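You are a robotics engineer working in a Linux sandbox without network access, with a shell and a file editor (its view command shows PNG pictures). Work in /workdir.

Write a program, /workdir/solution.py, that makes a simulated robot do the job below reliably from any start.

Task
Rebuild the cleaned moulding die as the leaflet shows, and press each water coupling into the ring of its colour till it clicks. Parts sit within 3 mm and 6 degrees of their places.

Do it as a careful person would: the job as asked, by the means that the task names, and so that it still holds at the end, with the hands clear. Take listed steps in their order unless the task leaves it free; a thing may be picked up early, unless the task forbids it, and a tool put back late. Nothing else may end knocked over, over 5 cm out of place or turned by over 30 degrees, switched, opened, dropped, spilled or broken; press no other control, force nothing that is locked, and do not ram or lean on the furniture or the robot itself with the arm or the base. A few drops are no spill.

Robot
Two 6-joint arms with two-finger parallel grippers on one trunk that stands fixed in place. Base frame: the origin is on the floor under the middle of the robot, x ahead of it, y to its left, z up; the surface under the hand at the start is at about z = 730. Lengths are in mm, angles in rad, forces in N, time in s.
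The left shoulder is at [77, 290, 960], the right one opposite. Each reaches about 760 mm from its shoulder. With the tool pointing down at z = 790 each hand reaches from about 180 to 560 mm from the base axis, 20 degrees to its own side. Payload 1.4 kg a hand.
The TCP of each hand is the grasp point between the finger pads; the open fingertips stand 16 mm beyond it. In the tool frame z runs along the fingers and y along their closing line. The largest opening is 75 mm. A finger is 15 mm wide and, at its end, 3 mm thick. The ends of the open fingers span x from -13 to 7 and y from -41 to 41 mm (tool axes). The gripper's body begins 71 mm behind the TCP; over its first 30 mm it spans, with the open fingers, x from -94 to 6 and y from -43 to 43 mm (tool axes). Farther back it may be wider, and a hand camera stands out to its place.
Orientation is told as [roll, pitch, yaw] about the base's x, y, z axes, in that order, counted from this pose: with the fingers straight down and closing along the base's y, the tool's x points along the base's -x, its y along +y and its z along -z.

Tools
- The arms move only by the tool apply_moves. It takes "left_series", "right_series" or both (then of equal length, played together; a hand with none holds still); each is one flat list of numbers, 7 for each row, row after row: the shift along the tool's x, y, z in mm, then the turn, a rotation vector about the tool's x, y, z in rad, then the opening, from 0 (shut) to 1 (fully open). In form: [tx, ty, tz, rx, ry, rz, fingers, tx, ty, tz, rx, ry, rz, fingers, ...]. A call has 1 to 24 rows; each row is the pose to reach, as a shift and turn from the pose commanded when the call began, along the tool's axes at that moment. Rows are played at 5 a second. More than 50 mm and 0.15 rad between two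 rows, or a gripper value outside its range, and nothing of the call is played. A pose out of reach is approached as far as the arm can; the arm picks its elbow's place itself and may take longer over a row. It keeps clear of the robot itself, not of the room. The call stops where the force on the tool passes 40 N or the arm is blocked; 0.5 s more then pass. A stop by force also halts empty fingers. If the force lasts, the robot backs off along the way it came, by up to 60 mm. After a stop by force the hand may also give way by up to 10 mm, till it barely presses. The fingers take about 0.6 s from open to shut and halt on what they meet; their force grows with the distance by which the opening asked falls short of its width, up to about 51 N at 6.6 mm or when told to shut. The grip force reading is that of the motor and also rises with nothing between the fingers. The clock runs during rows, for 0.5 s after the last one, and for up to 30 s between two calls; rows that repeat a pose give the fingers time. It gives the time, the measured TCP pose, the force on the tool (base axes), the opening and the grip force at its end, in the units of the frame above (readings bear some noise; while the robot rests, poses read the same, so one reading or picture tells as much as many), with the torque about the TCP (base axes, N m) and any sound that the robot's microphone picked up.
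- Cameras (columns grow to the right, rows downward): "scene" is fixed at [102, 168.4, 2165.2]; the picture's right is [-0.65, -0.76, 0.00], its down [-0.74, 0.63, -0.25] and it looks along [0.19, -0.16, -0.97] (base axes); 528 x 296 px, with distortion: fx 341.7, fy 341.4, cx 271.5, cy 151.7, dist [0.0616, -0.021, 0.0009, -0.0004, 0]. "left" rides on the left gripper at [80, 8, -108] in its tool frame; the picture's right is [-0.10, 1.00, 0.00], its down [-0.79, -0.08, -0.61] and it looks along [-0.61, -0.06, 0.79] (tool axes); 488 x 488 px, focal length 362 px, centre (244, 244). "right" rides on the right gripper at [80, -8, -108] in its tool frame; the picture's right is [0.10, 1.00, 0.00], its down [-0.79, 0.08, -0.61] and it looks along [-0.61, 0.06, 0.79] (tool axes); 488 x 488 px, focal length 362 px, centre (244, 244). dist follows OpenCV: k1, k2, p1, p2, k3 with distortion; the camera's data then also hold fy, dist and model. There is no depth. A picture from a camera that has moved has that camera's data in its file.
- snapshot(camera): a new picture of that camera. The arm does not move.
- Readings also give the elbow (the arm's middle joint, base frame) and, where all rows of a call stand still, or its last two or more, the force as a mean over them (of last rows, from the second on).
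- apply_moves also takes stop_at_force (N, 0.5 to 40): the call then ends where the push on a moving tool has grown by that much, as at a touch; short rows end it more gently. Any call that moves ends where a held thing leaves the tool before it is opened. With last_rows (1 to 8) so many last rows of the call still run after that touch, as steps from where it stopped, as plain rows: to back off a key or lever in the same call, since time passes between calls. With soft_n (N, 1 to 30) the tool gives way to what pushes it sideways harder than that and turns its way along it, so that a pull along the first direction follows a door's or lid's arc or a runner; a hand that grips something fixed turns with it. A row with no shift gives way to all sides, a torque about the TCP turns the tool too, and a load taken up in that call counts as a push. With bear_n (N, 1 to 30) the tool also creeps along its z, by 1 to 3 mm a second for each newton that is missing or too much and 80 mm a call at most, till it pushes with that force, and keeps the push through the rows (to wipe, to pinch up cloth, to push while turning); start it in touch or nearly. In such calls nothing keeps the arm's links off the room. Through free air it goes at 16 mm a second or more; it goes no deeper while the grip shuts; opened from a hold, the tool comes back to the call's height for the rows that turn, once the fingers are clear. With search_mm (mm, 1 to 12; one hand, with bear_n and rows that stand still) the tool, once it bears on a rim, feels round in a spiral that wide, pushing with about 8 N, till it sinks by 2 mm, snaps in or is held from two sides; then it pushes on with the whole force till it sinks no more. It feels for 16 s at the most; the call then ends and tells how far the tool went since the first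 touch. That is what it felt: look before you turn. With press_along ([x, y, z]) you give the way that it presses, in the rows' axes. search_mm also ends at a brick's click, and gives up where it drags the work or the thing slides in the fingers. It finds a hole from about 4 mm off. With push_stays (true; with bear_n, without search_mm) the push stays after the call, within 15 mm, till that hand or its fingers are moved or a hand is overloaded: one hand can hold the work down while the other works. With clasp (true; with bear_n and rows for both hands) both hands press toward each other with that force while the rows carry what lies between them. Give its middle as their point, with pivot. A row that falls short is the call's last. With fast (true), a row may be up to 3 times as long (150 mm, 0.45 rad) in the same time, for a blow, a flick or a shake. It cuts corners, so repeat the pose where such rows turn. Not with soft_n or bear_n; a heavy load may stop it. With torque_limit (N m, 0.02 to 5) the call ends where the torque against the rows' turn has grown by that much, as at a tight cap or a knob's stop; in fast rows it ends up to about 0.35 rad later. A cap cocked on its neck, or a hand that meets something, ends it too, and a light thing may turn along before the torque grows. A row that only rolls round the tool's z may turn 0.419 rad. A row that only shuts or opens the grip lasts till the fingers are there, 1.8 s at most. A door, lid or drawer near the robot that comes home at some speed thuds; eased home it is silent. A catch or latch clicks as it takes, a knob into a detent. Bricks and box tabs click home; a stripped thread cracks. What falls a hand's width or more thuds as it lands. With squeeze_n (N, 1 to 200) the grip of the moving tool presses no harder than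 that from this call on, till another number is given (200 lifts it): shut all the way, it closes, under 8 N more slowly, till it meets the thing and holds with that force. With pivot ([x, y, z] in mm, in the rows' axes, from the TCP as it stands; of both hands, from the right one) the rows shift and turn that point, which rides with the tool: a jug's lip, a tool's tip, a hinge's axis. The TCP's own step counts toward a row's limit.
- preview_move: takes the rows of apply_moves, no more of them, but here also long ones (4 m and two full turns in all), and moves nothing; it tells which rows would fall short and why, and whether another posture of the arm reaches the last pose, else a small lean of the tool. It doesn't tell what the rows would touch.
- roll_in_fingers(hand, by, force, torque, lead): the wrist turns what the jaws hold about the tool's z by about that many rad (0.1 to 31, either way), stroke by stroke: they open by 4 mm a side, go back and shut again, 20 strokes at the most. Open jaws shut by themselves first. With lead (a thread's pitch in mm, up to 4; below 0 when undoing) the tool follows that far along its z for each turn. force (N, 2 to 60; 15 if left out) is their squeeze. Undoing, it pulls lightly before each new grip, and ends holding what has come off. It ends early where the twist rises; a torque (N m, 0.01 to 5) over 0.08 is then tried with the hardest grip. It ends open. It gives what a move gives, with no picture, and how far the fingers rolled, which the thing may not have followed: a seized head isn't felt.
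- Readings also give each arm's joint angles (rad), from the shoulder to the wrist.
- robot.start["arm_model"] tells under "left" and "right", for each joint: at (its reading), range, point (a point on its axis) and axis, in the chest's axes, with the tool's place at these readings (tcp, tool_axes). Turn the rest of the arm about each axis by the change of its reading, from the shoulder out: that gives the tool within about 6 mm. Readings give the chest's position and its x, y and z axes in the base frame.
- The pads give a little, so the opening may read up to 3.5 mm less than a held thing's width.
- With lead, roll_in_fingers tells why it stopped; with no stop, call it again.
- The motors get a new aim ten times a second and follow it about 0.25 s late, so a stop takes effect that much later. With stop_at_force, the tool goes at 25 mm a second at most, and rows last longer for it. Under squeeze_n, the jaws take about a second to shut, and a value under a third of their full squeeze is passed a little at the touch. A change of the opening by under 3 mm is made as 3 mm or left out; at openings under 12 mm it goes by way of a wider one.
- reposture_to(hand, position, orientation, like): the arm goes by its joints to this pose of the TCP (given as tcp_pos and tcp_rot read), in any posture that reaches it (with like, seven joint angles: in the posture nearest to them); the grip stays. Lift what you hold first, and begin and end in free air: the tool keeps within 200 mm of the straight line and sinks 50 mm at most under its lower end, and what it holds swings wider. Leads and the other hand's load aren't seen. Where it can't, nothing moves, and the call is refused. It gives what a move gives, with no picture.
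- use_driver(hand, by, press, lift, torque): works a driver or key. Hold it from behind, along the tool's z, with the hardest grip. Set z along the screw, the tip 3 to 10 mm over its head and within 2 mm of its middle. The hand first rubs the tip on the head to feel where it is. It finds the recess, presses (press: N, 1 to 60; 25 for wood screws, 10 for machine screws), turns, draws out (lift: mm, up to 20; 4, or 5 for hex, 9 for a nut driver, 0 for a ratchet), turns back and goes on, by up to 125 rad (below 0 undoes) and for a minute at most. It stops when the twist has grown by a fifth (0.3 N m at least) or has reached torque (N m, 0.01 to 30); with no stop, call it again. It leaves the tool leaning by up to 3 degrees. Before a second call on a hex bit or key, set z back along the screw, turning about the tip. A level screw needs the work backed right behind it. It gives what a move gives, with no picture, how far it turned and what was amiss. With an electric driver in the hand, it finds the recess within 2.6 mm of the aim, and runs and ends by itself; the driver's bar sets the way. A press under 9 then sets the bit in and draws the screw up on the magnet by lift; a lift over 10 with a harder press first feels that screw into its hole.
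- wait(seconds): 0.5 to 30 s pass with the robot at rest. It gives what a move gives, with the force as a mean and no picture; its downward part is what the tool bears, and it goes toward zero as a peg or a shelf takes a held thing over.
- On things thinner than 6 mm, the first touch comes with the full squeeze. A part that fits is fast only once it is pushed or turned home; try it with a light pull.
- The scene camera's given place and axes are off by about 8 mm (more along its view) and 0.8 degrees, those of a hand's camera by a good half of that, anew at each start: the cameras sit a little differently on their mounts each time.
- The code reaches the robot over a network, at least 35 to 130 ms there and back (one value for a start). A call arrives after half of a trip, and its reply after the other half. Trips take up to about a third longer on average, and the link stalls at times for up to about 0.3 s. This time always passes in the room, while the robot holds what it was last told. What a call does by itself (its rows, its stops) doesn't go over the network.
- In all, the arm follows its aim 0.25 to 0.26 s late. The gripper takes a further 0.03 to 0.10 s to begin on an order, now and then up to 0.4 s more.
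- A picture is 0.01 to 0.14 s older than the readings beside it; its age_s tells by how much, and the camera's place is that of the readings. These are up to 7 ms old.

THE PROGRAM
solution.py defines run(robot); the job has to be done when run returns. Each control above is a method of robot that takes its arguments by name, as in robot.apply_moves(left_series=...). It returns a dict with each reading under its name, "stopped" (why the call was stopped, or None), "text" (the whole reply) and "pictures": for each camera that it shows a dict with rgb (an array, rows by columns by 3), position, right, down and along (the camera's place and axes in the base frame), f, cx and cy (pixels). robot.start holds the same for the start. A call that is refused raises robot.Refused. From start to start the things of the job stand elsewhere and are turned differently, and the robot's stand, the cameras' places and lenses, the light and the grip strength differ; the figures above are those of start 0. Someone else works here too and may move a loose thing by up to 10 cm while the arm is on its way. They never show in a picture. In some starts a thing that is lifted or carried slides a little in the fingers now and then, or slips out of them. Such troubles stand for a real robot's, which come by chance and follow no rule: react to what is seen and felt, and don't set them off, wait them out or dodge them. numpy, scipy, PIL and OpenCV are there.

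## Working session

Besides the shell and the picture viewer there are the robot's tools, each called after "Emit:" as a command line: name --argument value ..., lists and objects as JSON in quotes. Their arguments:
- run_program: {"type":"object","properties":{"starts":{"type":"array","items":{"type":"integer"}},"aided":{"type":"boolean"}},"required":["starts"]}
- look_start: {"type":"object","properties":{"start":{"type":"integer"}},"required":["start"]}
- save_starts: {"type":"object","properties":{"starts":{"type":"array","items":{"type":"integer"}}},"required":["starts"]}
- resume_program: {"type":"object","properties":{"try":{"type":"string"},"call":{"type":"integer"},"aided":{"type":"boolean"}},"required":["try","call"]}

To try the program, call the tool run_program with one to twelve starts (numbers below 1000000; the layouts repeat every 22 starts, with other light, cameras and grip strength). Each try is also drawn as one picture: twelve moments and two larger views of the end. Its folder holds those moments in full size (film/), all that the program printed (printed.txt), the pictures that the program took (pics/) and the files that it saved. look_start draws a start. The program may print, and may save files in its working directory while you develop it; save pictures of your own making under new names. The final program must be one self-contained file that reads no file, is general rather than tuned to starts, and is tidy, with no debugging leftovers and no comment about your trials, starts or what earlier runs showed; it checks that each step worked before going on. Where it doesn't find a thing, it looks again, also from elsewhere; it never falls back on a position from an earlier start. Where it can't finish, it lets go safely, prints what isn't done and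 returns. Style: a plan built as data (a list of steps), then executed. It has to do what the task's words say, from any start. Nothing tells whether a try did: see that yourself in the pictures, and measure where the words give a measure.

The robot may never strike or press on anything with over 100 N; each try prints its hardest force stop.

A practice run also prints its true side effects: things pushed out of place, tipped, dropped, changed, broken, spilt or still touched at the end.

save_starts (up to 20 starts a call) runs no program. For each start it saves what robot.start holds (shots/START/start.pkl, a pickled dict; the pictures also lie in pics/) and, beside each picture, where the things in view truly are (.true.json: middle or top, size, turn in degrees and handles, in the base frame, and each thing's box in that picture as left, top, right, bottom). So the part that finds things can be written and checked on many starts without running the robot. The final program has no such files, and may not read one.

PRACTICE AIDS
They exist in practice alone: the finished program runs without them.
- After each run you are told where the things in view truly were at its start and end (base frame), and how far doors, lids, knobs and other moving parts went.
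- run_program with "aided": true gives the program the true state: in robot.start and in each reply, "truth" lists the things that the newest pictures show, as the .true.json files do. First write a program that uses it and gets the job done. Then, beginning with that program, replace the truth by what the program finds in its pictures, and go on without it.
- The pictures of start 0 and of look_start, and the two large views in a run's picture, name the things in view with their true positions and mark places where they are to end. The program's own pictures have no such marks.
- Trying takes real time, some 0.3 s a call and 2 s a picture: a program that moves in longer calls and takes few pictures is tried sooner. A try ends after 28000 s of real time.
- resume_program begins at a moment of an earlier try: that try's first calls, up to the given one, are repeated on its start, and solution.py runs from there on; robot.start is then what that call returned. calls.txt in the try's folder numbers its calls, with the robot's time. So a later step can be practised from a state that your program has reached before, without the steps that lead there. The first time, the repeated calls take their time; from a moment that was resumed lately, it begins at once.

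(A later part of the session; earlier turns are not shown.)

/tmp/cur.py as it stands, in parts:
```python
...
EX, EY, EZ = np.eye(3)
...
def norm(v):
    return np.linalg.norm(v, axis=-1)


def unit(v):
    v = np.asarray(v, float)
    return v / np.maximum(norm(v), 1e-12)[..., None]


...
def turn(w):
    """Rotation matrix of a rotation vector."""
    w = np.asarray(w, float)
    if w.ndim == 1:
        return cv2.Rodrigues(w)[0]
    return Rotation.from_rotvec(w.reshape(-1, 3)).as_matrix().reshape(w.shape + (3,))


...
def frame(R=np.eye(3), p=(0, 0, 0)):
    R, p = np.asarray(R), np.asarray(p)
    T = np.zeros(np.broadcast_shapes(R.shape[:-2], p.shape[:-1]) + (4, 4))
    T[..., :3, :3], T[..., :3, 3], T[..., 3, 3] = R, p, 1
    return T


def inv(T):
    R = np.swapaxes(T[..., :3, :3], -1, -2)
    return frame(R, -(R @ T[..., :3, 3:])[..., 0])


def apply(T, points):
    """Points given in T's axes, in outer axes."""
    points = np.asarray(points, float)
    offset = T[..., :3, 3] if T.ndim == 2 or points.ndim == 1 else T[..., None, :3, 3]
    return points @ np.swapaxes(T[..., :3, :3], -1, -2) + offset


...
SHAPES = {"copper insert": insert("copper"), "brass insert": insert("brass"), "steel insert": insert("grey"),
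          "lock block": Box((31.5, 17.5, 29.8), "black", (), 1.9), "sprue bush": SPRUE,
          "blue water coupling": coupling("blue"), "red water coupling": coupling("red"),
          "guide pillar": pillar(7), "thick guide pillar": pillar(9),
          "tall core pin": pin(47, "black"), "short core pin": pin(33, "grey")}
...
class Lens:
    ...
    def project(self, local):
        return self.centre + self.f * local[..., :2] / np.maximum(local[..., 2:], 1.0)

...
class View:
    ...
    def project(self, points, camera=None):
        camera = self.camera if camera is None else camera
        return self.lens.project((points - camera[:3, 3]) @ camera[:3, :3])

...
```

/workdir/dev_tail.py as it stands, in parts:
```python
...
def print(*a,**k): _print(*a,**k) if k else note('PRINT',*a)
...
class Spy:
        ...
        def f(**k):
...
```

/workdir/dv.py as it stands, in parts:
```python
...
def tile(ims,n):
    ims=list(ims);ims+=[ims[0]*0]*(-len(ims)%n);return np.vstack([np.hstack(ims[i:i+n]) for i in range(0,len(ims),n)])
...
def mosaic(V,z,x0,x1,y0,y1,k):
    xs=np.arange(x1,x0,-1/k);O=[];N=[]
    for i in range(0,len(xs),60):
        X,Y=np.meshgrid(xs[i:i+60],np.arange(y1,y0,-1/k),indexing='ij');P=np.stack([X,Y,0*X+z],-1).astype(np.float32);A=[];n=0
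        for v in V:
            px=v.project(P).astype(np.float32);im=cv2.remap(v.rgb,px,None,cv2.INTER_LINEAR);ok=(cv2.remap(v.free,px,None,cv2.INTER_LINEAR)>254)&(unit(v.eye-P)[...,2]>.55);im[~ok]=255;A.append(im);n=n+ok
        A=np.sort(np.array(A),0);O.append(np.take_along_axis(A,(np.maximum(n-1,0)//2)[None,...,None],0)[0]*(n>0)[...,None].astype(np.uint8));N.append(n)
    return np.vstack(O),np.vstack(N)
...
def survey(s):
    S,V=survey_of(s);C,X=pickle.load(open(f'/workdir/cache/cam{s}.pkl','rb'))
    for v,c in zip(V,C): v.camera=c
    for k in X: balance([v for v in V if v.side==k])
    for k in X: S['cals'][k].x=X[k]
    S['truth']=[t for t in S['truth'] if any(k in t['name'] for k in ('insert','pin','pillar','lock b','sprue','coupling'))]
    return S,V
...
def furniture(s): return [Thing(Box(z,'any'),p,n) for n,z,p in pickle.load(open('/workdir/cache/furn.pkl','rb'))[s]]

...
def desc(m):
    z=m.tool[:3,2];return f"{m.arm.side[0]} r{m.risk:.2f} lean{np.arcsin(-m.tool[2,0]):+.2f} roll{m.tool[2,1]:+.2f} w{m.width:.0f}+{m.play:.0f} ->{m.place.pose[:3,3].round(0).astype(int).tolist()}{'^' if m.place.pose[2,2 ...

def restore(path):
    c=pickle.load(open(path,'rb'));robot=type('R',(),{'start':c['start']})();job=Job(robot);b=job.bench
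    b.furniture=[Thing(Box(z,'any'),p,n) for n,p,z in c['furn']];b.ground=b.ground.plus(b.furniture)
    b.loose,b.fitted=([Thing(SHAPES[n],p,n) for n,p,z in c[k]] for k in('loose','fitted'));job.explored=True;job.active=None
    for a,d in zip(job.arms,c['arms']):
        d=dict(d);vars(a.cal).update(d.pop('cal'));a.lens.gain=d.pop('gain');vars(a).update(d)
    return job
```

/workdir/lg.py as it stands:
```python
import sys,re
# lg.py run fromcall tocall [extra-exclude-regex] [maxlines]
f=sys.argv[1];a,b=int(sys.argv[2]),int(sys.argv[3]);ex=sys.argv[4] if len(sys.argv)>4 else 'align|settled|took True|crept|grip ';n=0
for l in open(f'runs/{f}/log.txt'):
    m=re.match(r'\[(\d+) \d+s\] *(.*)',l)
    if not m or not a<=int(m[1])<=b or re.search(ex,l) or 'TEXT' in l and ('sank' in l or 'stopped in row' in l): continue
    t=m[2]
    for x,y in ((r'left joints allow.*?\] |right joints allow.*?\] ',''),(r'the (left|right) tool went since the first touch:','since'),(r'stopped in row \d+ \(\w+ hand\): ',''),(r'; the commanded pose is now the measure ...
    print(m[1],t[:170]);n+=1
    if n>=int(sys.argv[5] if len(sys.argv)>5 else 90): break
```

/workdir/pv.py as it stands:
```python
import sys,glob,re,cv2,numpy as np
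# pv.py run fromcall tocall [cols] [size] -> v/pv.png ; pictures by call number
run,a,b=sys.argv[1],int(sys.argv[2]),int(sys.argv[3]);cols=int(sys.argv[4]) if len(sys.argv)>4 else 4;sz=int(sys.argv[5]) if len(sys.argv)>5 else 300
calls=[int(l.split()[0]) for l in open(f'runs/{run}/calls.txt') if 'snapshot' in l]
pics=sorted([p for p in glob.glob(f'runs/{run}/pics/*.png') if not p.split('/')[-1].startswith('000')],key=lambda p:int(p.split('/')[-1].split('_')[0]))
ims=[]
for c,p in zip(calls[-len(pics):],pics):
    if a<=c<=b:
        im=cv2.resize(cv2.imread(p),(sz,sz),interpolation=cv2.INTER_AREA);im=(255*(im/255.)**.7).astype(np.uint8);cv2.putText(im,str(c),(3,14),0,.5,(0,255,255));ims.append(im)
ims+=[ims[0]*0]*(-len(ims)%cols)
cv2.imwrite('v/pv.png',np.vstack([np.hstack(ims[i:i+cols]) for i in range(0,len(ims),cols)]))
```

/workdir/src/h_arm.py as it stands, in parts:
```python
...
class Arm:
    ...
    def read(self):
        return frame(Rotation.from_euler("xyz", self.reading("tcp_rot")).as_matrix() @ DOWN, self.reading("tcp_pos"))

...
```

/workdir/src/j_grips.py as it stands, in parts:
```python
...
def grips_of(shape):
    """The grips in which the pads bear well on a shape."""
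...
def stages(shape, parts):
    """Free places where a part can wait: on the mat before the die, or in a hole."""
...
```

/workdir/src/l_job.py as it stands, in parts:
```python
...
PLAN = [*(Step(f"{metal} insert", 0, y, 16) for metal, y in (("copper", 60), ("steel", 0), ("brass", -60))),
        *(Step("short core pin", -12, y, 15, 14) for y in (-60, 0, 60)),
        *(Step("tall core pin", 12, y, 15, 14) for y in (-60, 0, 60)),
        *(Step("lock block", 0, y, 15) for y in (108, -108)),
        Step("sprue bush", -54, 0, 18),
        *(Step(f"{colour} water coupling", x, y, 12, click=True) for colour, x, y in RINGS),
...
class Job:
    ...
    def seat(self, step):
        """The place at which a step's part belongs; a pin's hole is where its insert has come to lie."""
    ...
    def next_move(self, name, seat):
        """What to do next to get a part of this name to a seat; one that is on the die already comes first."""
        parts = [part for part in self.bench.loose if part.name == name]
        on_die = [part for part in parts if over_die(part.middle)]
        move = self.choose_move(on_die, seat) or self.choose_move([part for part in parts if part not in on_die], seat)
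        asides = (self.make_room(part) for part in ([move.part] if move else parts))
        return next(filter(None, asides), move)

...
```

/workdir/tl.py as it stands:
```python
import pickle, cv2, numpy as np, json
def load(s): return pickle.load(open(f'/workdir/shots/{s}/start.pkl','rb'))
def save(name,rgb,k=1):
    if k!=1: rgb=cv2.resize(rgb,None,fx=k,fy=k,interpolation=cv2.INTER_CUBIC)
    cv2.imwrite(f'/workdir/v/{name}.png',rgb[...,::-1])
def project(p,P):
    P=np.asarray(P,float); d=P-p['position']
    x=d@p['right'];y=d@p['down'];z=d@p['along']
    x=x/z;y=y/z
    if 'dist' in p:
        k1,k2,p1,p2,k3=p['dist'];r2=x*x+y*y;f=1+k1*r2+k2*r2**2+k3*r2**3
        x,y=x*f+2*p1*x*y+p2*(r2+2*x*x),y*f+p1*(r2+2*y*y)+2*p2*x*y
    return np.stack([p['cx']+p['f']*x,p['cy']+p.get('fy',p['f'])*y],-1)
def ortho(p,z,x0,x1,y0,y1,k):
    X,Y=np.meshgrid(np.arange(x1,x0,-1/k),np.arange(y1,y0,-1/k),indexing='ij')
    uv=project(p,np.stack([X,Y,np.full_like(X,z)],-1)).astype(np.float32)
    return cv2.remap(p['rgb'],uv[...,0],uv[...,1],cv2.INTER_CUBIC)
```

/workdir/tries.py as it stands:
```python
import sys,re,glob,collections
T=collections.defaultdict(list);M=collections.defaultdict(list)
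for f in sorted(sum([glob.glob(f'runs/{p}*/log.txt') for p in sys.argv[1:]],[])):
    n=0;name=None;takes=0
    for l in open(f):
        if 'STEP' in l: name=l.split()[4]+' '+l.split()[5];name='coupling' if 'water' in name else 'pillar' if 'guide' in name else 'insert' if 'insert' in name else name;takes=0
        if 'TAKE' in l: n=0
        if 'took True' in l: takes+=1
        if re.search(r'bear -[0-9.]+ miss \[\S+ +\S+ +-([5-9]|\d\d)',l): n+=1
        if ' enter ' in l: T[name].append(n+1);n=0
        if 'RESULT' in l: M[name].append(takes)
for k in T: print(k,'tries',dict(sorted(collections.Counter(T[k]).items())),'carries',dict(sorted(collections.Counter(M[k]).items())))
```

Emit:
run_program --starts '[23,27,28,29,32,35,36,37]' --aided true

```text
start 23: the program ran to its end; ended at 2103 s after 1370 calls; force stops 0; side effects: none; picture: runs/026_start23/film.png
truly, at the start (base frame, mm): copper insert middle [539.0, 229.0, 753.0], turned 35.0 degrees; tall core pin middle [411.0, 361.0, 761.0], turned -29.0 degrees; steel insert middle [475.0, 376.0, 753.0], turned -156.0 degrees; short core pin middle [341.0, 388.0, 754.0], turned 11.0 degrees; tall core pin middle [452.0, 180.0, 761.0], turned -5.0 degrees; brass insert middle [328.0, 260.0, 753.0], turned -90.0 degrees; tall core pin middle [256.0, 398.0, 753.0], turned -88.0 degrees; thick guide pillar middle [488.0, -340.0, 775.0], turned -90.0 degrees; guide pillar middle [533.0, -55.0, 774.0], turned -96.0 degrees; guide pillar middle [567.0, -182.0, 766.0], turned -12.0 degrees; guide pillar middle [448.0, -383.0, 774.0], turned -118.0 degrees; lock block middle [536.0, -338.0, 753.0], turned 8.0 degrees; lock block middle [458.0, -441.0, 753.0], turned -53.0 degrees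; sprue bush middle [567.0, -287.0, 745.0], turned 115.0 degrees; blue water coupling middle [551.0, -108.0, 746.0], turned -60.0 degrees; red water coupling middle [461.0, -199.0, 747.0], turned -75.0 degrees
truly, at the end (base frame, mm): copper insert middle [428.0, 30.0, 772.0], turned 90.0 degrees; tall core pin middle [439.0, -30.0, 795.0], turned -127.0 degrees; steel insert middle [428.0, -30.0, 772.0], turned 90.0 degrees; brass insert middle [428.0, -90.0, 772.0], turned -90.0 degrees; short core pin middle [416.0, 31.0, 788.0], turned 26.0 degrees; tall core pin middle [440.0, 30.0, 795.0], turned -88.0 degrees; thick guide pillar middle [372.0, 78.0, 789.0], turned -22.0 degrees; guide pillar middle [372.0, -138.0, 789.0], turned -58.0 degrees; guide pillar middle [484.0, -138.0, 789.0], turned 11.0 degrees; guide pillar middle [484.0, 78.0, 789.0], turned -134.0 degrees; lock block middle [428.0, -138.0, 774.0], turned 90.0 degrees; lock block middle [428.0, 78.0, 774.0], turned 90.0 degrees; sprue bush middle [374.0, -30.0, 770.0], turned -163.0 degrees; blue water coupling middle [486.0, -90.0, 780.0], turned -89.0 degrees; red water coupling middle [486.0, -10.0, 780.0], turned -91.0 degrees; red water coupling middle [486.0, -50.0, 780.0], turned -158.0 degrees
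++++++++++++++++++++ real 1994 cpu 222 MB 387

start 27: the program ran to its end; ended at 1924 s after 1294 calls; force stops 0; side effects: none; picture: runs/026_start27/film.png
truly, at the start (base frame, mm): copper insert middle [486.0, 162.0, 753.0], turned 1.0 degrees; steel insert middle [278.0, 340.0, 753.0], turned -90.0 degrees; tall core pin middle [442.0, 344.0, 761.0], turned 93.0 degrees; brass insert middle [415.0, 161.0, 753.0], turned -168.0 degrees; tall core pin middle [505.0, 95.0, 761.0], turned -92.0 degrees; thick guide pillar middle [556.0, -250.0, 766.0], turned 44.0 degrees; guide pillar middle [532.0, -149.0, 766.0], turned -175.0 degrees; guide pillar middle [486.0, -156.0, 774.0], turned 12.0 degrees; guide pillar middle [382.0, -460.0, 766.0], turned -95.0 degrees; lock block middle [483.0, -263.0, 753.0], turned -158.0 degrees; lock block middle [402.0, -398.0, 753.0], turned -21.0 degrees; sprue bush middle [273.0, -245.0, 754.0], turned -90.0 degrees; blue water coupling middle [387.0, -296.0, 747.0], turned -16.0 degrees; red water coupling middle [531.0, -312.0, 738.0], turned 71.0 degrees; red water coupling middle [505.0, -442.0, 746.0], turned 9.0 degrees; blue water coupling middle [518.0, -97.0, 740.0], turned 26.0 degrees
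truly, at the end (base frame, mm): copper insert middle [378.0, 31.0, 772.0], turned -90.0 degrees; tall core pin middle [389.0, -89.0, 795.0], turned -15.0 degrees; steel insert middle [378.0, -30.0, 772.0], turned 90.0 degrees; short core pin middle [365.0, -90.0, 788.0], turned 140.0 degrees; brass insert middle [378.0, -89.0, 772.0], turned 90.0 degrees; thick guide pillar middle [322.0, 78.0, 789.0], turned 96.0 degrees; guide pillar middle [322.0, -138.0, 789.0], turned -70.0 degrees; guide pillar middle [434.0, -138.0, 789.0], turned 4.0 degrees; guide pillar middle [434.0, 78.0, 789.0], turned -64.0 degrees; lock block middle [378.0, 78.0, 774.0], turned -90.0 degrees; lock block middle [378.0, -138.0, 774.0], turned 90.0 degrees; sprue bush middle [324.0, -29.0, 770.0], turned -90.0 degrees; blue water coupling middle [436.0, 30.0, 780.0], turned -114.0 degrees; red water coupling middle [436.0, -50.0, 780.0], turned -175.0 degrees; blue water coupling middle [436.0, -90.0, 780.0], turned 147.0 degrees; lens case middle [341.0, -597.0, 745.0], turned -90.0 degrees
++++++++++++++++++++ real 1757 cpu 169 MB 383

start 28: the program ran to its end; ended at 2487 s after 1598 calls; force stops 0; side effects: none; picture: runs/026_start28/film.png
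truly, at the start (base frame, mm): copper insert middle [278.0, 230.0, 753.0], turned -90.0 degrees; short core pin middle [489.0, 338.0, 754.0], turned -142.0 degrees; tall core pin middle [433.0, 215.0, 761.0], turned -72.0 degrees; steel insert middle [200.0, 438.0, 753.0], turned 11.0 degrees; tall core pin middle [516.0, 209.0, 753.0], turned -179.0 degrees; brass insert middle [477.0, 402.0, 753.0], turned -152.0 degrees; short core pin middle [478.0, 199.0, 754.0], turned 162.0 degrees; tall core pin middle [536.0, 127.0, 736.0], turned 90.0 degrees; thick guide pillar middle [387.0, -284.0, 774.0], turned -85.0 degrees; guide pillar middle [489.0, -27.0, 774.0], turned 63.0 degrees; guide pillar middle [500.0, -160.0, 774.0], turned 72.0 degrees; guide pillar middle [504.0, -453.0, 740.0], turned 4.0 degrees; lock block middle [500.0, -297.0, 753.0], turned 125.0 degrees; lock block middle [412.0, -364.0, 753.0], turned -98.0 degrees; sprue bush middle [383.0, -147.0, 753.0], turned 48.0 degrees; blue water coupling middle [383.0, -206.0, 746.0], turned -1.0 degrees
truly, at the end (base frame, mm): copper insert middle [378.0, 80.0, 772.0], turned -90.0 degrees; short core pin middle [366.0, 20.0, 788.0], turned -142.0 degrees; tall core pin middle [390.0, -40.0, 795.0], turned -64.0 degrees; steel insert middle [378.0, 20.0, 772.0], turned 90.0 degrees; short core pin middle [366.0, -40.0, 788.0], turned 24.0 degrees; brass insert middle [378.0, -40.0, 772.0], turned 90.0 degrees; thick guide pillar middle [322.0, 128.0, 789.0], turned -100.0 degrees; guide pillar middle [322.0, -88.0, 789.0], turned -102.0 degrees; lock block middle [378.0, -88.0, 774.0], turned -90.0 degrees; sprue bush middle [324.0, 20.0, 770.0], turned 93.0 degrees; lens case middle [341.0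, -547.0, 745.0], turned -90.0 degrees; lens cloth middle [643.0, -562.0, 750.0], its own corners [[733.0, -532.0, 731.0], [649.0, -580.0, 730.0], [507.0, -574.0, 731.0], [632.0, -527.0, 761.0]], 16% lying open
++++++++++++++++++++ real 2327 cpu 265 MB 849

start 29: the program ran to its end; ended at 3231 s after 1991 calls; force stops 0; side effects: none; picture: runs/026_start29/film.png
truly, at the start (base frame, mm): copper insert middle [487.0, 446.0, 752.0], turned -143.0 degrees; short core pin middle [361.0, 494.0, 736.0], turned -103.0 degrees; tall core pin middle [494.0, 193.0, 761.0], turned 122.0 degrees; steel insert middle [577.0, 321.0, 753.0], turned 117.0 degrees; tall core pin middle [594.0, 221.0, 761.0], turned -166.0 degrees; brass insert middle [613.0, 401.0, 752.0], turned -123.0 degrees; short core pin middle [537.0, 218.0, 754.0], turned 75.0 degrees; tall core pin middle [585.0, 160.0, 761.0], turned 118.0 degrees; thick guide pillar middle [578.0, -301.0, 774.0], turned 37.0 degrees; guide pillar middle [502.0, -138.0, 774.0], turned 42.0 degrees; guide pillar middle [583.0, -238.0, 774.0], turned 69.0 degrees; guide pillar middle [570.0, -364.0, 774.0], turned 44.0 degrees; lock block middle [373.0, -270.0, 753.0], turned -90.0 degrees; lock block middle [373.0, -330.0, 753.0], turned -90.0 degrees; sprue bush middle [591.0, -37.0, 753.0], turned -159.0 degrees; blue water coupling middle [489.0, -265.0, 746.0], turned -31.0 degrees
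truly, at the end (base frame, mm): copper insert middle [478.0, 80.0, 772.0], turned 90.0 degrees; short core pin middle [466.0, 80.0, 788.0], turned -170.0 degrees; steel insert middle [478.0, 20.0, 772.0], turned 89.0 degrees; brass insert middle [478.0, -40.0, 772.0], turned -90.0 degrees; tall core pin middle [490.0, 80.0, 795.0], turned 124.0 degrees; thick guide pillar middle [422.0, 128.0, 789.0], turned 89.0 degrees; guide pillar middle [535.0, 128.0, 789.0], turned 123.0 degrees; guide pillar middle [422.0, -88.0, 789.0], turned 69.0 degrees; guide pillar middle [534.0, -88.0, 789.0], turned 73.0 degrees; lock block middle [478.0, -88.0, 774.0], turned -90.0 degrees; lock block middle [478.0, 128.0, 774.0], turned 90.0 degrees; sprue bush middle [424.0, 20.0, 770.0], turned 178.0 degrees; blue water coupling middle [536.0, 80.0, 780.0], turned 103.0 degrees; lens case middle [441.0, -547.0, 745.0], turned -90.0 degrees
++++++++++++++++++++ real 3009 cpu 597 MB 852

start 32: the program ran to its end; ended at 2768 s after 1775 calls; force stops 0; side effects: none; picture: runs/026_start32/film.png
truly, at the start (base frame, mm): copper insert middle [378.0, 280.0, 753.0], turned -90.0 degrees; short core pin middle [267.0, 440.0, 736.0], turned 103.0 degrees; tall core pin middle [592.0, 409.0, 761.0], turned -179.0 degrees; steel insert middle [405.0, 500.0, 751.0], turned 25.0 degrees; tall core pin middle [485.0, 261.0, 761.0], turned -42.0 degrees; brass insert middle [520.0, 487.0, 753.0], turned -56.0 degrees; short core pin middle [594.0, 485.0, 754.0], turned 17.0 degrees; thick guide pillar middle [650.0, -50.0, 766.0], turned -97.0 degrees; guide pillar middle [585.0, 4.0, 774.0], turned -88.0 degrees; guide pillar middle [595.0, -87.0, 774.0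], turned 163.0 degrees; guide pillar middle [573.0, -376.0, 763.0], turned 175.0 degrees; lock block middle [492.0, -139.0, 753.0], turned -122.0 degrees; lock block middle [373.0, -280.0, 753.0], turned -90.0 degrees; sprue bush middle [521.0, -88.0, 753.0], turned 5.0 degrees; blue water coupling middle [580.0, -215.0, 746.0], turned 91.0 degrees; red water coupling middle [617.0, -232.0, 743.0], turned -4.0 degrees
truly, at the end (base frame, mm): copper insert middle [478.0, 130.0, 772.0], turned -90.0 degrees; short core pin middle [466.0, 130.0, 788.0], turned -54.0 degrees; tall core pin middle [490.0, 130.0, 795.0], turned -179.0 degrees; steel insert middle [478.0, 70.0, 772.0], turned -90.0 degrees; tall core pin middle [489.0, 70.0, 795.0], turned 3.0 degrees; brass insert middle [478.0, 10.0, 772.0], turned -90.0 degrees; short core pin middle [466.0, 70.0, 788.0], turned -74.0 degrees; tall core pin middle [490.0, 10.0, 795.0], turned -88.0 degrees; thick guide pillar middle [422.0, 178.0, 789.0], turned -10.0 degrees; guide pillar middle [534.0, 178.0, 789.0], turned 9.0 degrees; guide pillar middle [534.0, -38.0, 789.0], turned 178.0 degrees; guide pillar middle [422.0, -38.0, 789.0], turned -154.0 degrees; lock block middle [479.0, -38.0, 774.0], turned -90.0 degrees; lock block middle [478.0, 178.0, 774.0], turned -90.0 degrees; sprue bush middle [424.0, 70.0, 770.0], turned 20.0 degrees; blue water coupling middle [536.0, 130.0, 780.0], turned 161.0 degrees
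++++++++++++++++++++ real 2553 cpu 391 MB 847

start 35: the program ran to its end; ended at 2255 s after 1462 calls; force stops 0; side effects: none; picture: runs/026_start35/film.png
truly, at the start (base frame, mm): copper insert middle [532.0, 314.0, 753.0], turned -99.0 degrees; short core pin middle [545.0, 220.0, 754.0], turned -163.0 degrees; steel insert middle [328.0, 440.0, 753.0], turned -90.0 degrees; tall core pin middle [399.0, 460.0, 761.0], turned -149.0 degrees; brass insert middle [451.0, 495.0, 752.0], turned 52.0 degrees; short core pin middle [516.0, 396.0, 754.0], turned -152.0 degrees; thick guide pillar middle [450.0, -242.0, 774.0], turned 127.0 degrees; guide pillar middle [583.0, -216.0, 766.0], turned -119.0 degrees; guide pillar middle [584.0, -71.0, 766.0], turned -139.0 degrees; guide pillar middle [484.0, -324.0, 774.0], turned -165.0 degrees; lock block middle [323.0, -220.0, 753.0], turned -90.0 degrees; lock block middle [323.0, -280.0, 753.0], turned -90.0 degrees; sprue bush middle [564.0, -18.0, 745.0], turned -47.0 degrees; blue water coupling middle [518.0, -83.0, 746.0], turned -8.0 degrees; red water coupling middle [547.0, -147.0, 747.0], turned -163.0 degrees; red water coupling middle [424.0, -340.0, 747.0], turned 121.0 degrees
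truly, at the end (base frame, mm): copper insert middle [428.0, 130.0, 772.0], turned -90.0 degrees; steel insert middle [428.0, 70.0, 772.0], turned 90.0 degrees; short core pin middle [416.0, 130.0, 788.0], turned 100.0 degrees; brass insert middle [428.0, 10.0, 772.0], turned -91.0 degrees; tall core pin middle [440.0, 130.0, 795.0], turned -12.0 degrees; thick guide pillar middle [372.0, 179.0, 789.0], turned 127.0 degrees; guide pillar middle [484.0, -38.0, 789.0], turned -89.0 degrees; guide pillar middle [372.0, -38.0, 789.0], turned -170.0 degrees; guide pillar middle [484.0, 178.0, 789.0], turned -28.0 degrees; lock block middle [428.0, 178.0, 774.0], turned -91.0 degrees; lock block middle [428.0, -38.0, 774.0], turned -90.0 degrees; sprue bush middle [374.0, 70.0, 770.0], turned -55.0 degrees; blue water coupling middle [486.0, 130.0, 780.0], turned -52.0 degrees; red water coupling middle [486.0, 90.0, 780.0], turned -71.0 degrees; blue water coupling middle [486.0, 10.0, 780.0], turned -137.0 degrees; lens case middle [391.0, -497.0, 745.0], turned -90.0 degrees
++++++++++++++++++++ real 2124 cpu 254 MB 419

start 36: the program ran to its end; ended at 2686 s after 1663 calls; force stops 0; side effects: none; picture: runs/026_start36/film.png
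truly, at the start (base frame, mm): copper insert middle [328.0, 280.0, 753.0], turned -90.0 degrees; tall core pin middle [555.0, 293.0, 761.0], turned -164.0 degrees; steel insert middle [537.0, 369.0, 753.0], turned -110.0 degrees; tall core pin middle [496.0, 469.0, 761.0], turned -32.0 degrees; brass insert middle [431.0, 482.0, 753.0], turned 149.0 degrees; short core pin middle [486.0, 259.0, 754.0], turned -147.0 degrees; tall core pin middle [538.0, 213.0, 761.0], turned -177.0 degrees; thick guide pillar middle [615.0, -162.0, 766.0], turned -127.0 degrees; guide pillar middle [621.0, 17.0, 740.0], turned 90.0 degrees; guide pillar middle [552.0, 72.0, 774.0], turned 73.0 degrees; guide pillar middle [482.0, -339.0, 774.0], turned -96.0 degrees; lock block middle [589.0, -184.0, 746.0], turned 81.0 degrees; lock block middle [365.0, -360.0, 745.0], turned 90.0 degrees; sprue bush middle [445.0, -213.0, 753.0], turned 84.0 degrees; blue water coupling middle [437.0, -105.0, 747.0], turned 63.0 degrees; red water coupling middle [548.0, -81.0, 746.0], turned -61.0 degrees
truly, at the end (base frame, mm): copper insert middle [428.0, 130.0, 772.0], turned -90.0 degrees; steel insert middle [428.0, 70.0, 772.0], turned 90.0 degrees; brass insert middle [427.0, 10.0, 772.0], turned 90.0 degrees; thick guide pillar middle [372.0, 178.0, 789.0], turned -75.0 degrees; guide pillar middle [372.0, -38.0, 789.0], turned -64.0 degrees; guide pillar middle [484.0, 179.0, 789.0], turned 58.0 degrees; guide pillar middle [484.0, -38.0, 789.0], turned -74.0 degrees; lock block middle [428.0, -38.0, 774.0], turned -90.0 degrees; lock block middle [428.0, 178.0, 774.0], turned -90.0 degrees; sprue bush middle [374.0, 70.0, 770.0], turned 77.0 degrees; blue water coupling middle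 [486.0, 130.0, 780.0], turned -129.0 degrees; red water coupling middle [486.0, 90.0, 780.0], turned 99.0 degrees; red water coupling middle [486.0, 50.0, 780.0], turned 139.0 degrees; blue water coupling middle [486.0, 10.0, 780.0], turned 3.0 degrees; lens case middle [391.0, -497.0, 745.0], turned -90.0 degrees; lens cloth middle [693.0, -512.0, 750.0], its own corners [[783.0, -482.0, 731.0], [700.0, -530.0, 730.0], [557.0, -524.0, 731.0], [682.0, -476.0, 761.0]], 16% lying open
++++++++++++++++++++ real 2452 cpu 364 MB 842

start 37: the program ran to its end; ended at 2512 s after 1711 calls; force stops 0; side effects: none; picture: runs/026_start37/film.png
truly, at the start (base frame, mm): copper insert middle [378.0, 180.0, 753.0], turned -90.0 degrees; tall core pin middle [549.0, 355.0, 761.0], turned -116.0 degrees; steel insert middle [482.0, 397.0, 752.0], turned -49.0 degrees; tall core pin middle [572.0, 308.0, 744.0], turned -93.0 degrees; brass insert middle [513.0, 137.0, 753.0], turned 99.0 degrees; short core pin middle [560.0, 227.0, 754.0], turned 33.0 degrees; tall core pin middle [573.0, 194.0, 761.0], turned 36.0 degrees; thick guide pillar middle [538.0, -340.0, 775.0], turned -90.0 degrees; guide pillar middle [553.0, -193.0, 774.0], turned -116.0 degrees; guide pillar middle [593.0, -244.0, 774.0], turned 110.0 degrees; guide pillar middle [547.0, -440.0, 774.0], turned 148.0 degrees; lock block middle [493.0, -191.0, 753.0], turned 110.0 degrees; lock block middle [492.0, -433.0, 753.0], turned -10.0 degrees; sprue bush middle [603.0, -352.0, 753.0], turned -36.0 degrees; blue water coupling middle [504.0, -285.0, 746.0], turned 36.0 degrees; red water coupling middle [605.0, -309.0, 747.0], turned -7.0 degrees
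truly, at the end (base frame, mm): copper insert middle [478.0, 30.0, 772.0], turned -90.0 degrees; short core pin middle [466.0, 30.0, 788.0], turned -151.0 degrees; steel insert middle [478.0, -31.0, 772.0], turned -90.0 degrees; tall core pin middle [490.0, 30.0, 795.0], turned -55.0 degrees; brass insert middle [478.0, -90.0, 772.0], turned 90.0 degrees; thick guide pillar middle [422.0, 78.0, 789.0], turned -31.0 degrees; guide pillar middle [534.0, -138.0, 789.0], turned -109.0 degrees; guide pillar middle [422.0, -138.0, 789.0], turned 155.0 degrees; guide pillar middle [534.0, 78.0, 789.0], turned -100.0 degrees; lock block middle [478.0, -138.0, 774.0], turned 90.0 degrees; lock block middle [478.0, 78.0, 774.0], turned 90.0 degrees; sprue bush middle [424.0, -30.0, 770.0], turned 47.0 degrees; blue water coupling middle [536.0, 30.0, 780.0], turned 139.0 degrees; red water coupling middle [536.0, -50.0, 780.0], turned 94.0 degrees; red water coupling middle [536.0, -10.0, 780.0], turned -76.0 degrees; blue water coupling middle [536.0, -90.0, 780.0], turned 85.0 degrees
++++++++++++++++++++ real 2327 cpu 264 MB 439
```

```bash
cd /workdir; cp -r src old/src_026; python3 tries.py 026; for s in 23 27 28 29 32 35 36 37; do echo "== $s"; python3 lg.py 026_start$s 0 9999 'align|settled|took|crept|grip |fit |enter|brought|bear|RESULT True|STEP|TAKE|snap|PREVIEW' 16 | cut -c1-150; done
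```

```text
insert tries {1: 24} carries {1: 21, 2: 3}
short core tries {1: 22, 2: 2} carries {1: 21, 2: 1, 3: 2}
tall core tries {1: 22, 2: 1, 4: 1} carries {1: 22, 3: 2}
lock block tries {1: 16} carries {1: 11, 2: 3, 3: 1, 4: 1}
sprue bush tries {1: 8} carries {1: 8}
coupling tries {1: 25, 2: 4, 3: 1, 5: 1, 6: 1, 7: 1} carries {1: 1, 2: 6, 3: 23, 4: 1, 5: 1}
pillar tries {1: 30, 4: 1, 8: 1} carries {1: 25, 2: 5, 3: 1, 4: 1}
== 23
154 found 20 [] real 163
== 27
78 NO ROUTE [-277.9 77.5 155.7]
154 found 20 [] real 169
662 SEARCHED lock block [0 -108 -0.1] new [('lock block', [-0.2, -107.5, -0.1], 1, 0.68)] missing []
== 28
154 found 20 [('pillar', [127, -472, -33], 0.58)] real 206
1308 PRINT left arm: the held thing left the tool
1334 SEARCHED pillar [113.1 -46.2 80.5] new [('pillar', [110.3, -46.7, 1], 1, 0.93)] missing []
== 29
151 found 20 [('shortP', [-117, 474, -37], 0.63)] real 205
728 SEARCHED lock block [-104.9 -350.2 -20.1] new [('lock block', [-160.7, -308.9, -20.1], 1, 0.71)] missing []
765 SEARCHED lock block [-160.6 -308.7 -20.1] new [('lock block', [-160.8, -309.1, -20.1], 1, 0.75)] missing []
880 PRINT right arm: the held thing left the tool
907 SEARCHED lock block [-92.6 -102.2 68.7] new [('lock block', [-169.6, -133.2, -19], 0.02, 0.66)] missing []
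1439 SEARCHED redC [149.6 -170.1 -36] new [('redC', [150.9, -169.4, -34.5], -0.02, 0.76)] missing []
== 32
147 found 20 [('blueC', [111, -101, -26], 0.65), ('shortP', [-212, 371, -37], 0.57), ('pillar', [90, -444, -8], 0.5)] real 210
955 PRINT something is in the way at the redC
995 SEARCHED redC [-176 -435.7 -32.8] new [('redC', [-177.7, -434.4, -33.3], 0.21, 0.74)] missing []
1010 PRINT something is in the way at the redC
1049 SEARCHED redC [-177 -435 -33.2] new [('redC', [-177.4, -434.3, -33.2], 0.2, 0.72)] missing []
1392 SEARCHED blueC [111.3 -101 -26.5] new [('blueC', [111.4, -101.2, -26.5], 0.02, 0.82)] missing []
1608 SEARCHED pillar [90.2 -444.1 -8.4] new [('pillar', [95.7, -446.2, -10.2], 0.65, 0.76)] missing []
== 35
150 found 20 [] real 159
1074 PRINT right arm: the held thing left the tool
1103 SEARCHED blueC [-124.7 -31.8 21.2] new [('blueC', [-127.2, -20.3, -26.5], -0.01, 0.66)] missing []
== 36
153 found 20 [] real 181
877 PRINT something is in the way at the redC
906 SEARCHED redC [120.7 -151.8 -26.6] new [('redC', [120.5, -152.1, -26.5], -0.01, 0.86)] missing []
1029 SEARCHED redC [57.6 104.6 6.7] new [('redC', [55.2, 109.5, 6.3], 0.98, 0.68)] missing []
== 37
156 found 20 [] real 182
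197 SEARCHED copper insert [-99.8 209.7 -19.9] new [('copper insert', [-53.6, 170.5, -19.9], 1, 0.85)] missing []
733 SEARCHED lock block [15.9 -402.6 -19.8] new [('lock block', [14.1, -403, -20], 1, 0.81)] missing []
814 SEARCHED lock block [15 -160.6 -20.3] new [('lock block', [14.9, -160.7, -20], 1, 0.77)] missing []
```

View /workdir/runs/026_start36/film.png

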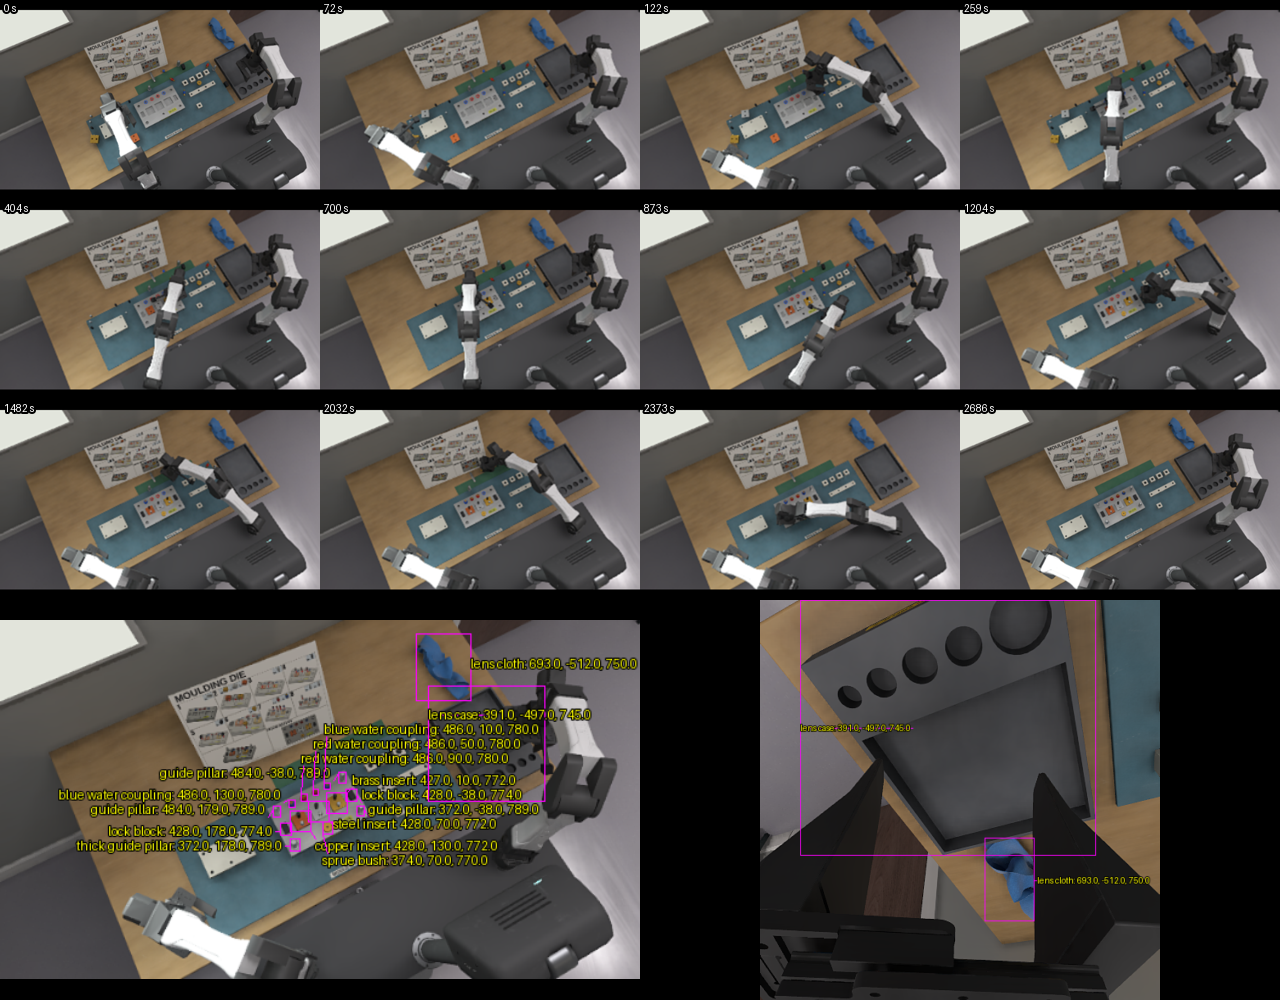

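```bash
cd /workdir && cat > t21.py <<'E'
exec(open('dv.py').read())
ims=[]
for s in range(20):
    S,V=survey(s);L=[f for f in furniture(s) if f.name=='leaflet'][0]
    u,w=np.meshgrid(np.linspace(210,-210,256),np.linspace(148,-148,180));P=apply(L.pose,np.stack([w,u,0*u+2],-1));A=[];W=[]
    for v in V:
        px=v.project(P).astype(np.float32);ok=(cv2.remap(v.free,px,None,cv2.INTER_LINEAR)>254)&(apply(inv(v.camera),P)[...,2]>50)
        A.append(cv2.remap(v.rgb,px,None,cv2.INTER_LINEAR));W.append(ok*np.maximum(unit(v.eye-P)@L.pose[:3,2],0)/norm(v.eye-P))
    k=np.argmax(W,0);im=np.take_along_axis(np.array(A),k[None,...,None],0)[0]*(np.max(W,0)>0)[...,None].astype(np.uint8)
    d=mosaic(V[:7],0,40,76,-128,128,1)[0];ims.append(np.vstack([im,d]))
save('t',tile(ims,5))
E
cat > t22.py <<'E'
exec(open('dv.py').read())
import cProfile,pstats,resource
for n,s in SHAPES.items(): print(n,len(grips_of(s).poses),len(stages(s,[])),sum(len(p.poses) for p in stages(s,[])))
job=restore(_g.glob('runs/026_start29/ck10_*')[0]);part=[p for p in job.bench.loose if p.name=='lock block'][0];part.pose=frame(turn(EX*np.pi/2),[-169,-133,-26.2])
pr=cProfile.Profile();pr.enable();m=job.next_move('lock block',job.seat(PLAN[10]));pr.disable();print(desc(m),resource.getrusage(0).ru_maxrss//1024)
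pstats.Stats(pr).sort_stats('cumtime').print_stats(14)
E
ulimit -v 2500000; export OMP_NUM_THREADS=1; python3 t21.py; python3 t22.py | cut -c1-130 | grep -v '^$'
```

```text
copper insert 3360 1152 2304
brass insert 3360 1152 2304
steel insert 3360 1152 2304
lock block 3268 1152 2304
sprue bush 1322 305 1176
blue water coupling 1574 308 1200
red water coupling 1574 308 1200
guide pillar 2655 301 936
thick guide pillar 2650 297 792
tall core pin 2088 311 1128
short core pin 1353 311 1128
r r3.52 lean-0.00 roll-0.00 w32+9 ->[-125, 30, -26]_ 759
         4519262 function calls in 23.815 seconds
   Ordered by: cumulative time
   List reduced from 194 to 14 due to restriction <14>
   ncalls  tottime  percall  cumtime  percall filename:lineno(function)
        1    0.001    0.001   23.814   23.814 /workdir/src/l_job.py:370(next_move)
        2    0.003    0.002   23.538   11.769 /workdir/src/l_job.py:340(choose_move)
        2    0.179    0.089   22.230   11.115 /workdir/src/j_grips.py:194(first_move)
       10    0.707    0.071   21.506    2.151 /workdir/src/j_grips.py:118(rate)
     2780    0.263    0.000   10.642    0.004 /workdir/src/h_arm.py:238(can_reach)
     5632    3.202    0.001    7.367    0.001 /workdir/src/j_grips.py:95(headroom)
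     4170    0.270    0.000    5.073    0.001 /workdir/src/b_arm.py:120(margin)
    11112    2.010    0.000    4.062    0.000 /workdir/src/b_arm.py:52(inverse)
     1426    0.112    0.000    3.677    0.003 /workdir/src/j_grips.py:130(fingers)
     5544    1.391    0.000    3.490    0.001 /workdir/src/b_arm.py:30(links)
     2772    0.083    0.000    3.121    0.001 /workdir/src/b_arm.py:114(joints)
     5632    2.665    0.000    2.665    0.000 {method 'take' of 'numpy.ndarray' objects}
     2772    0.201    0.000    2.333    0.001 /workdir/src/b_arm.py:72(weight_torques)
    78781    2.119    0.000    2.119    0.000 {method 'reduce' of 'numpy.ufunc' objects}
```

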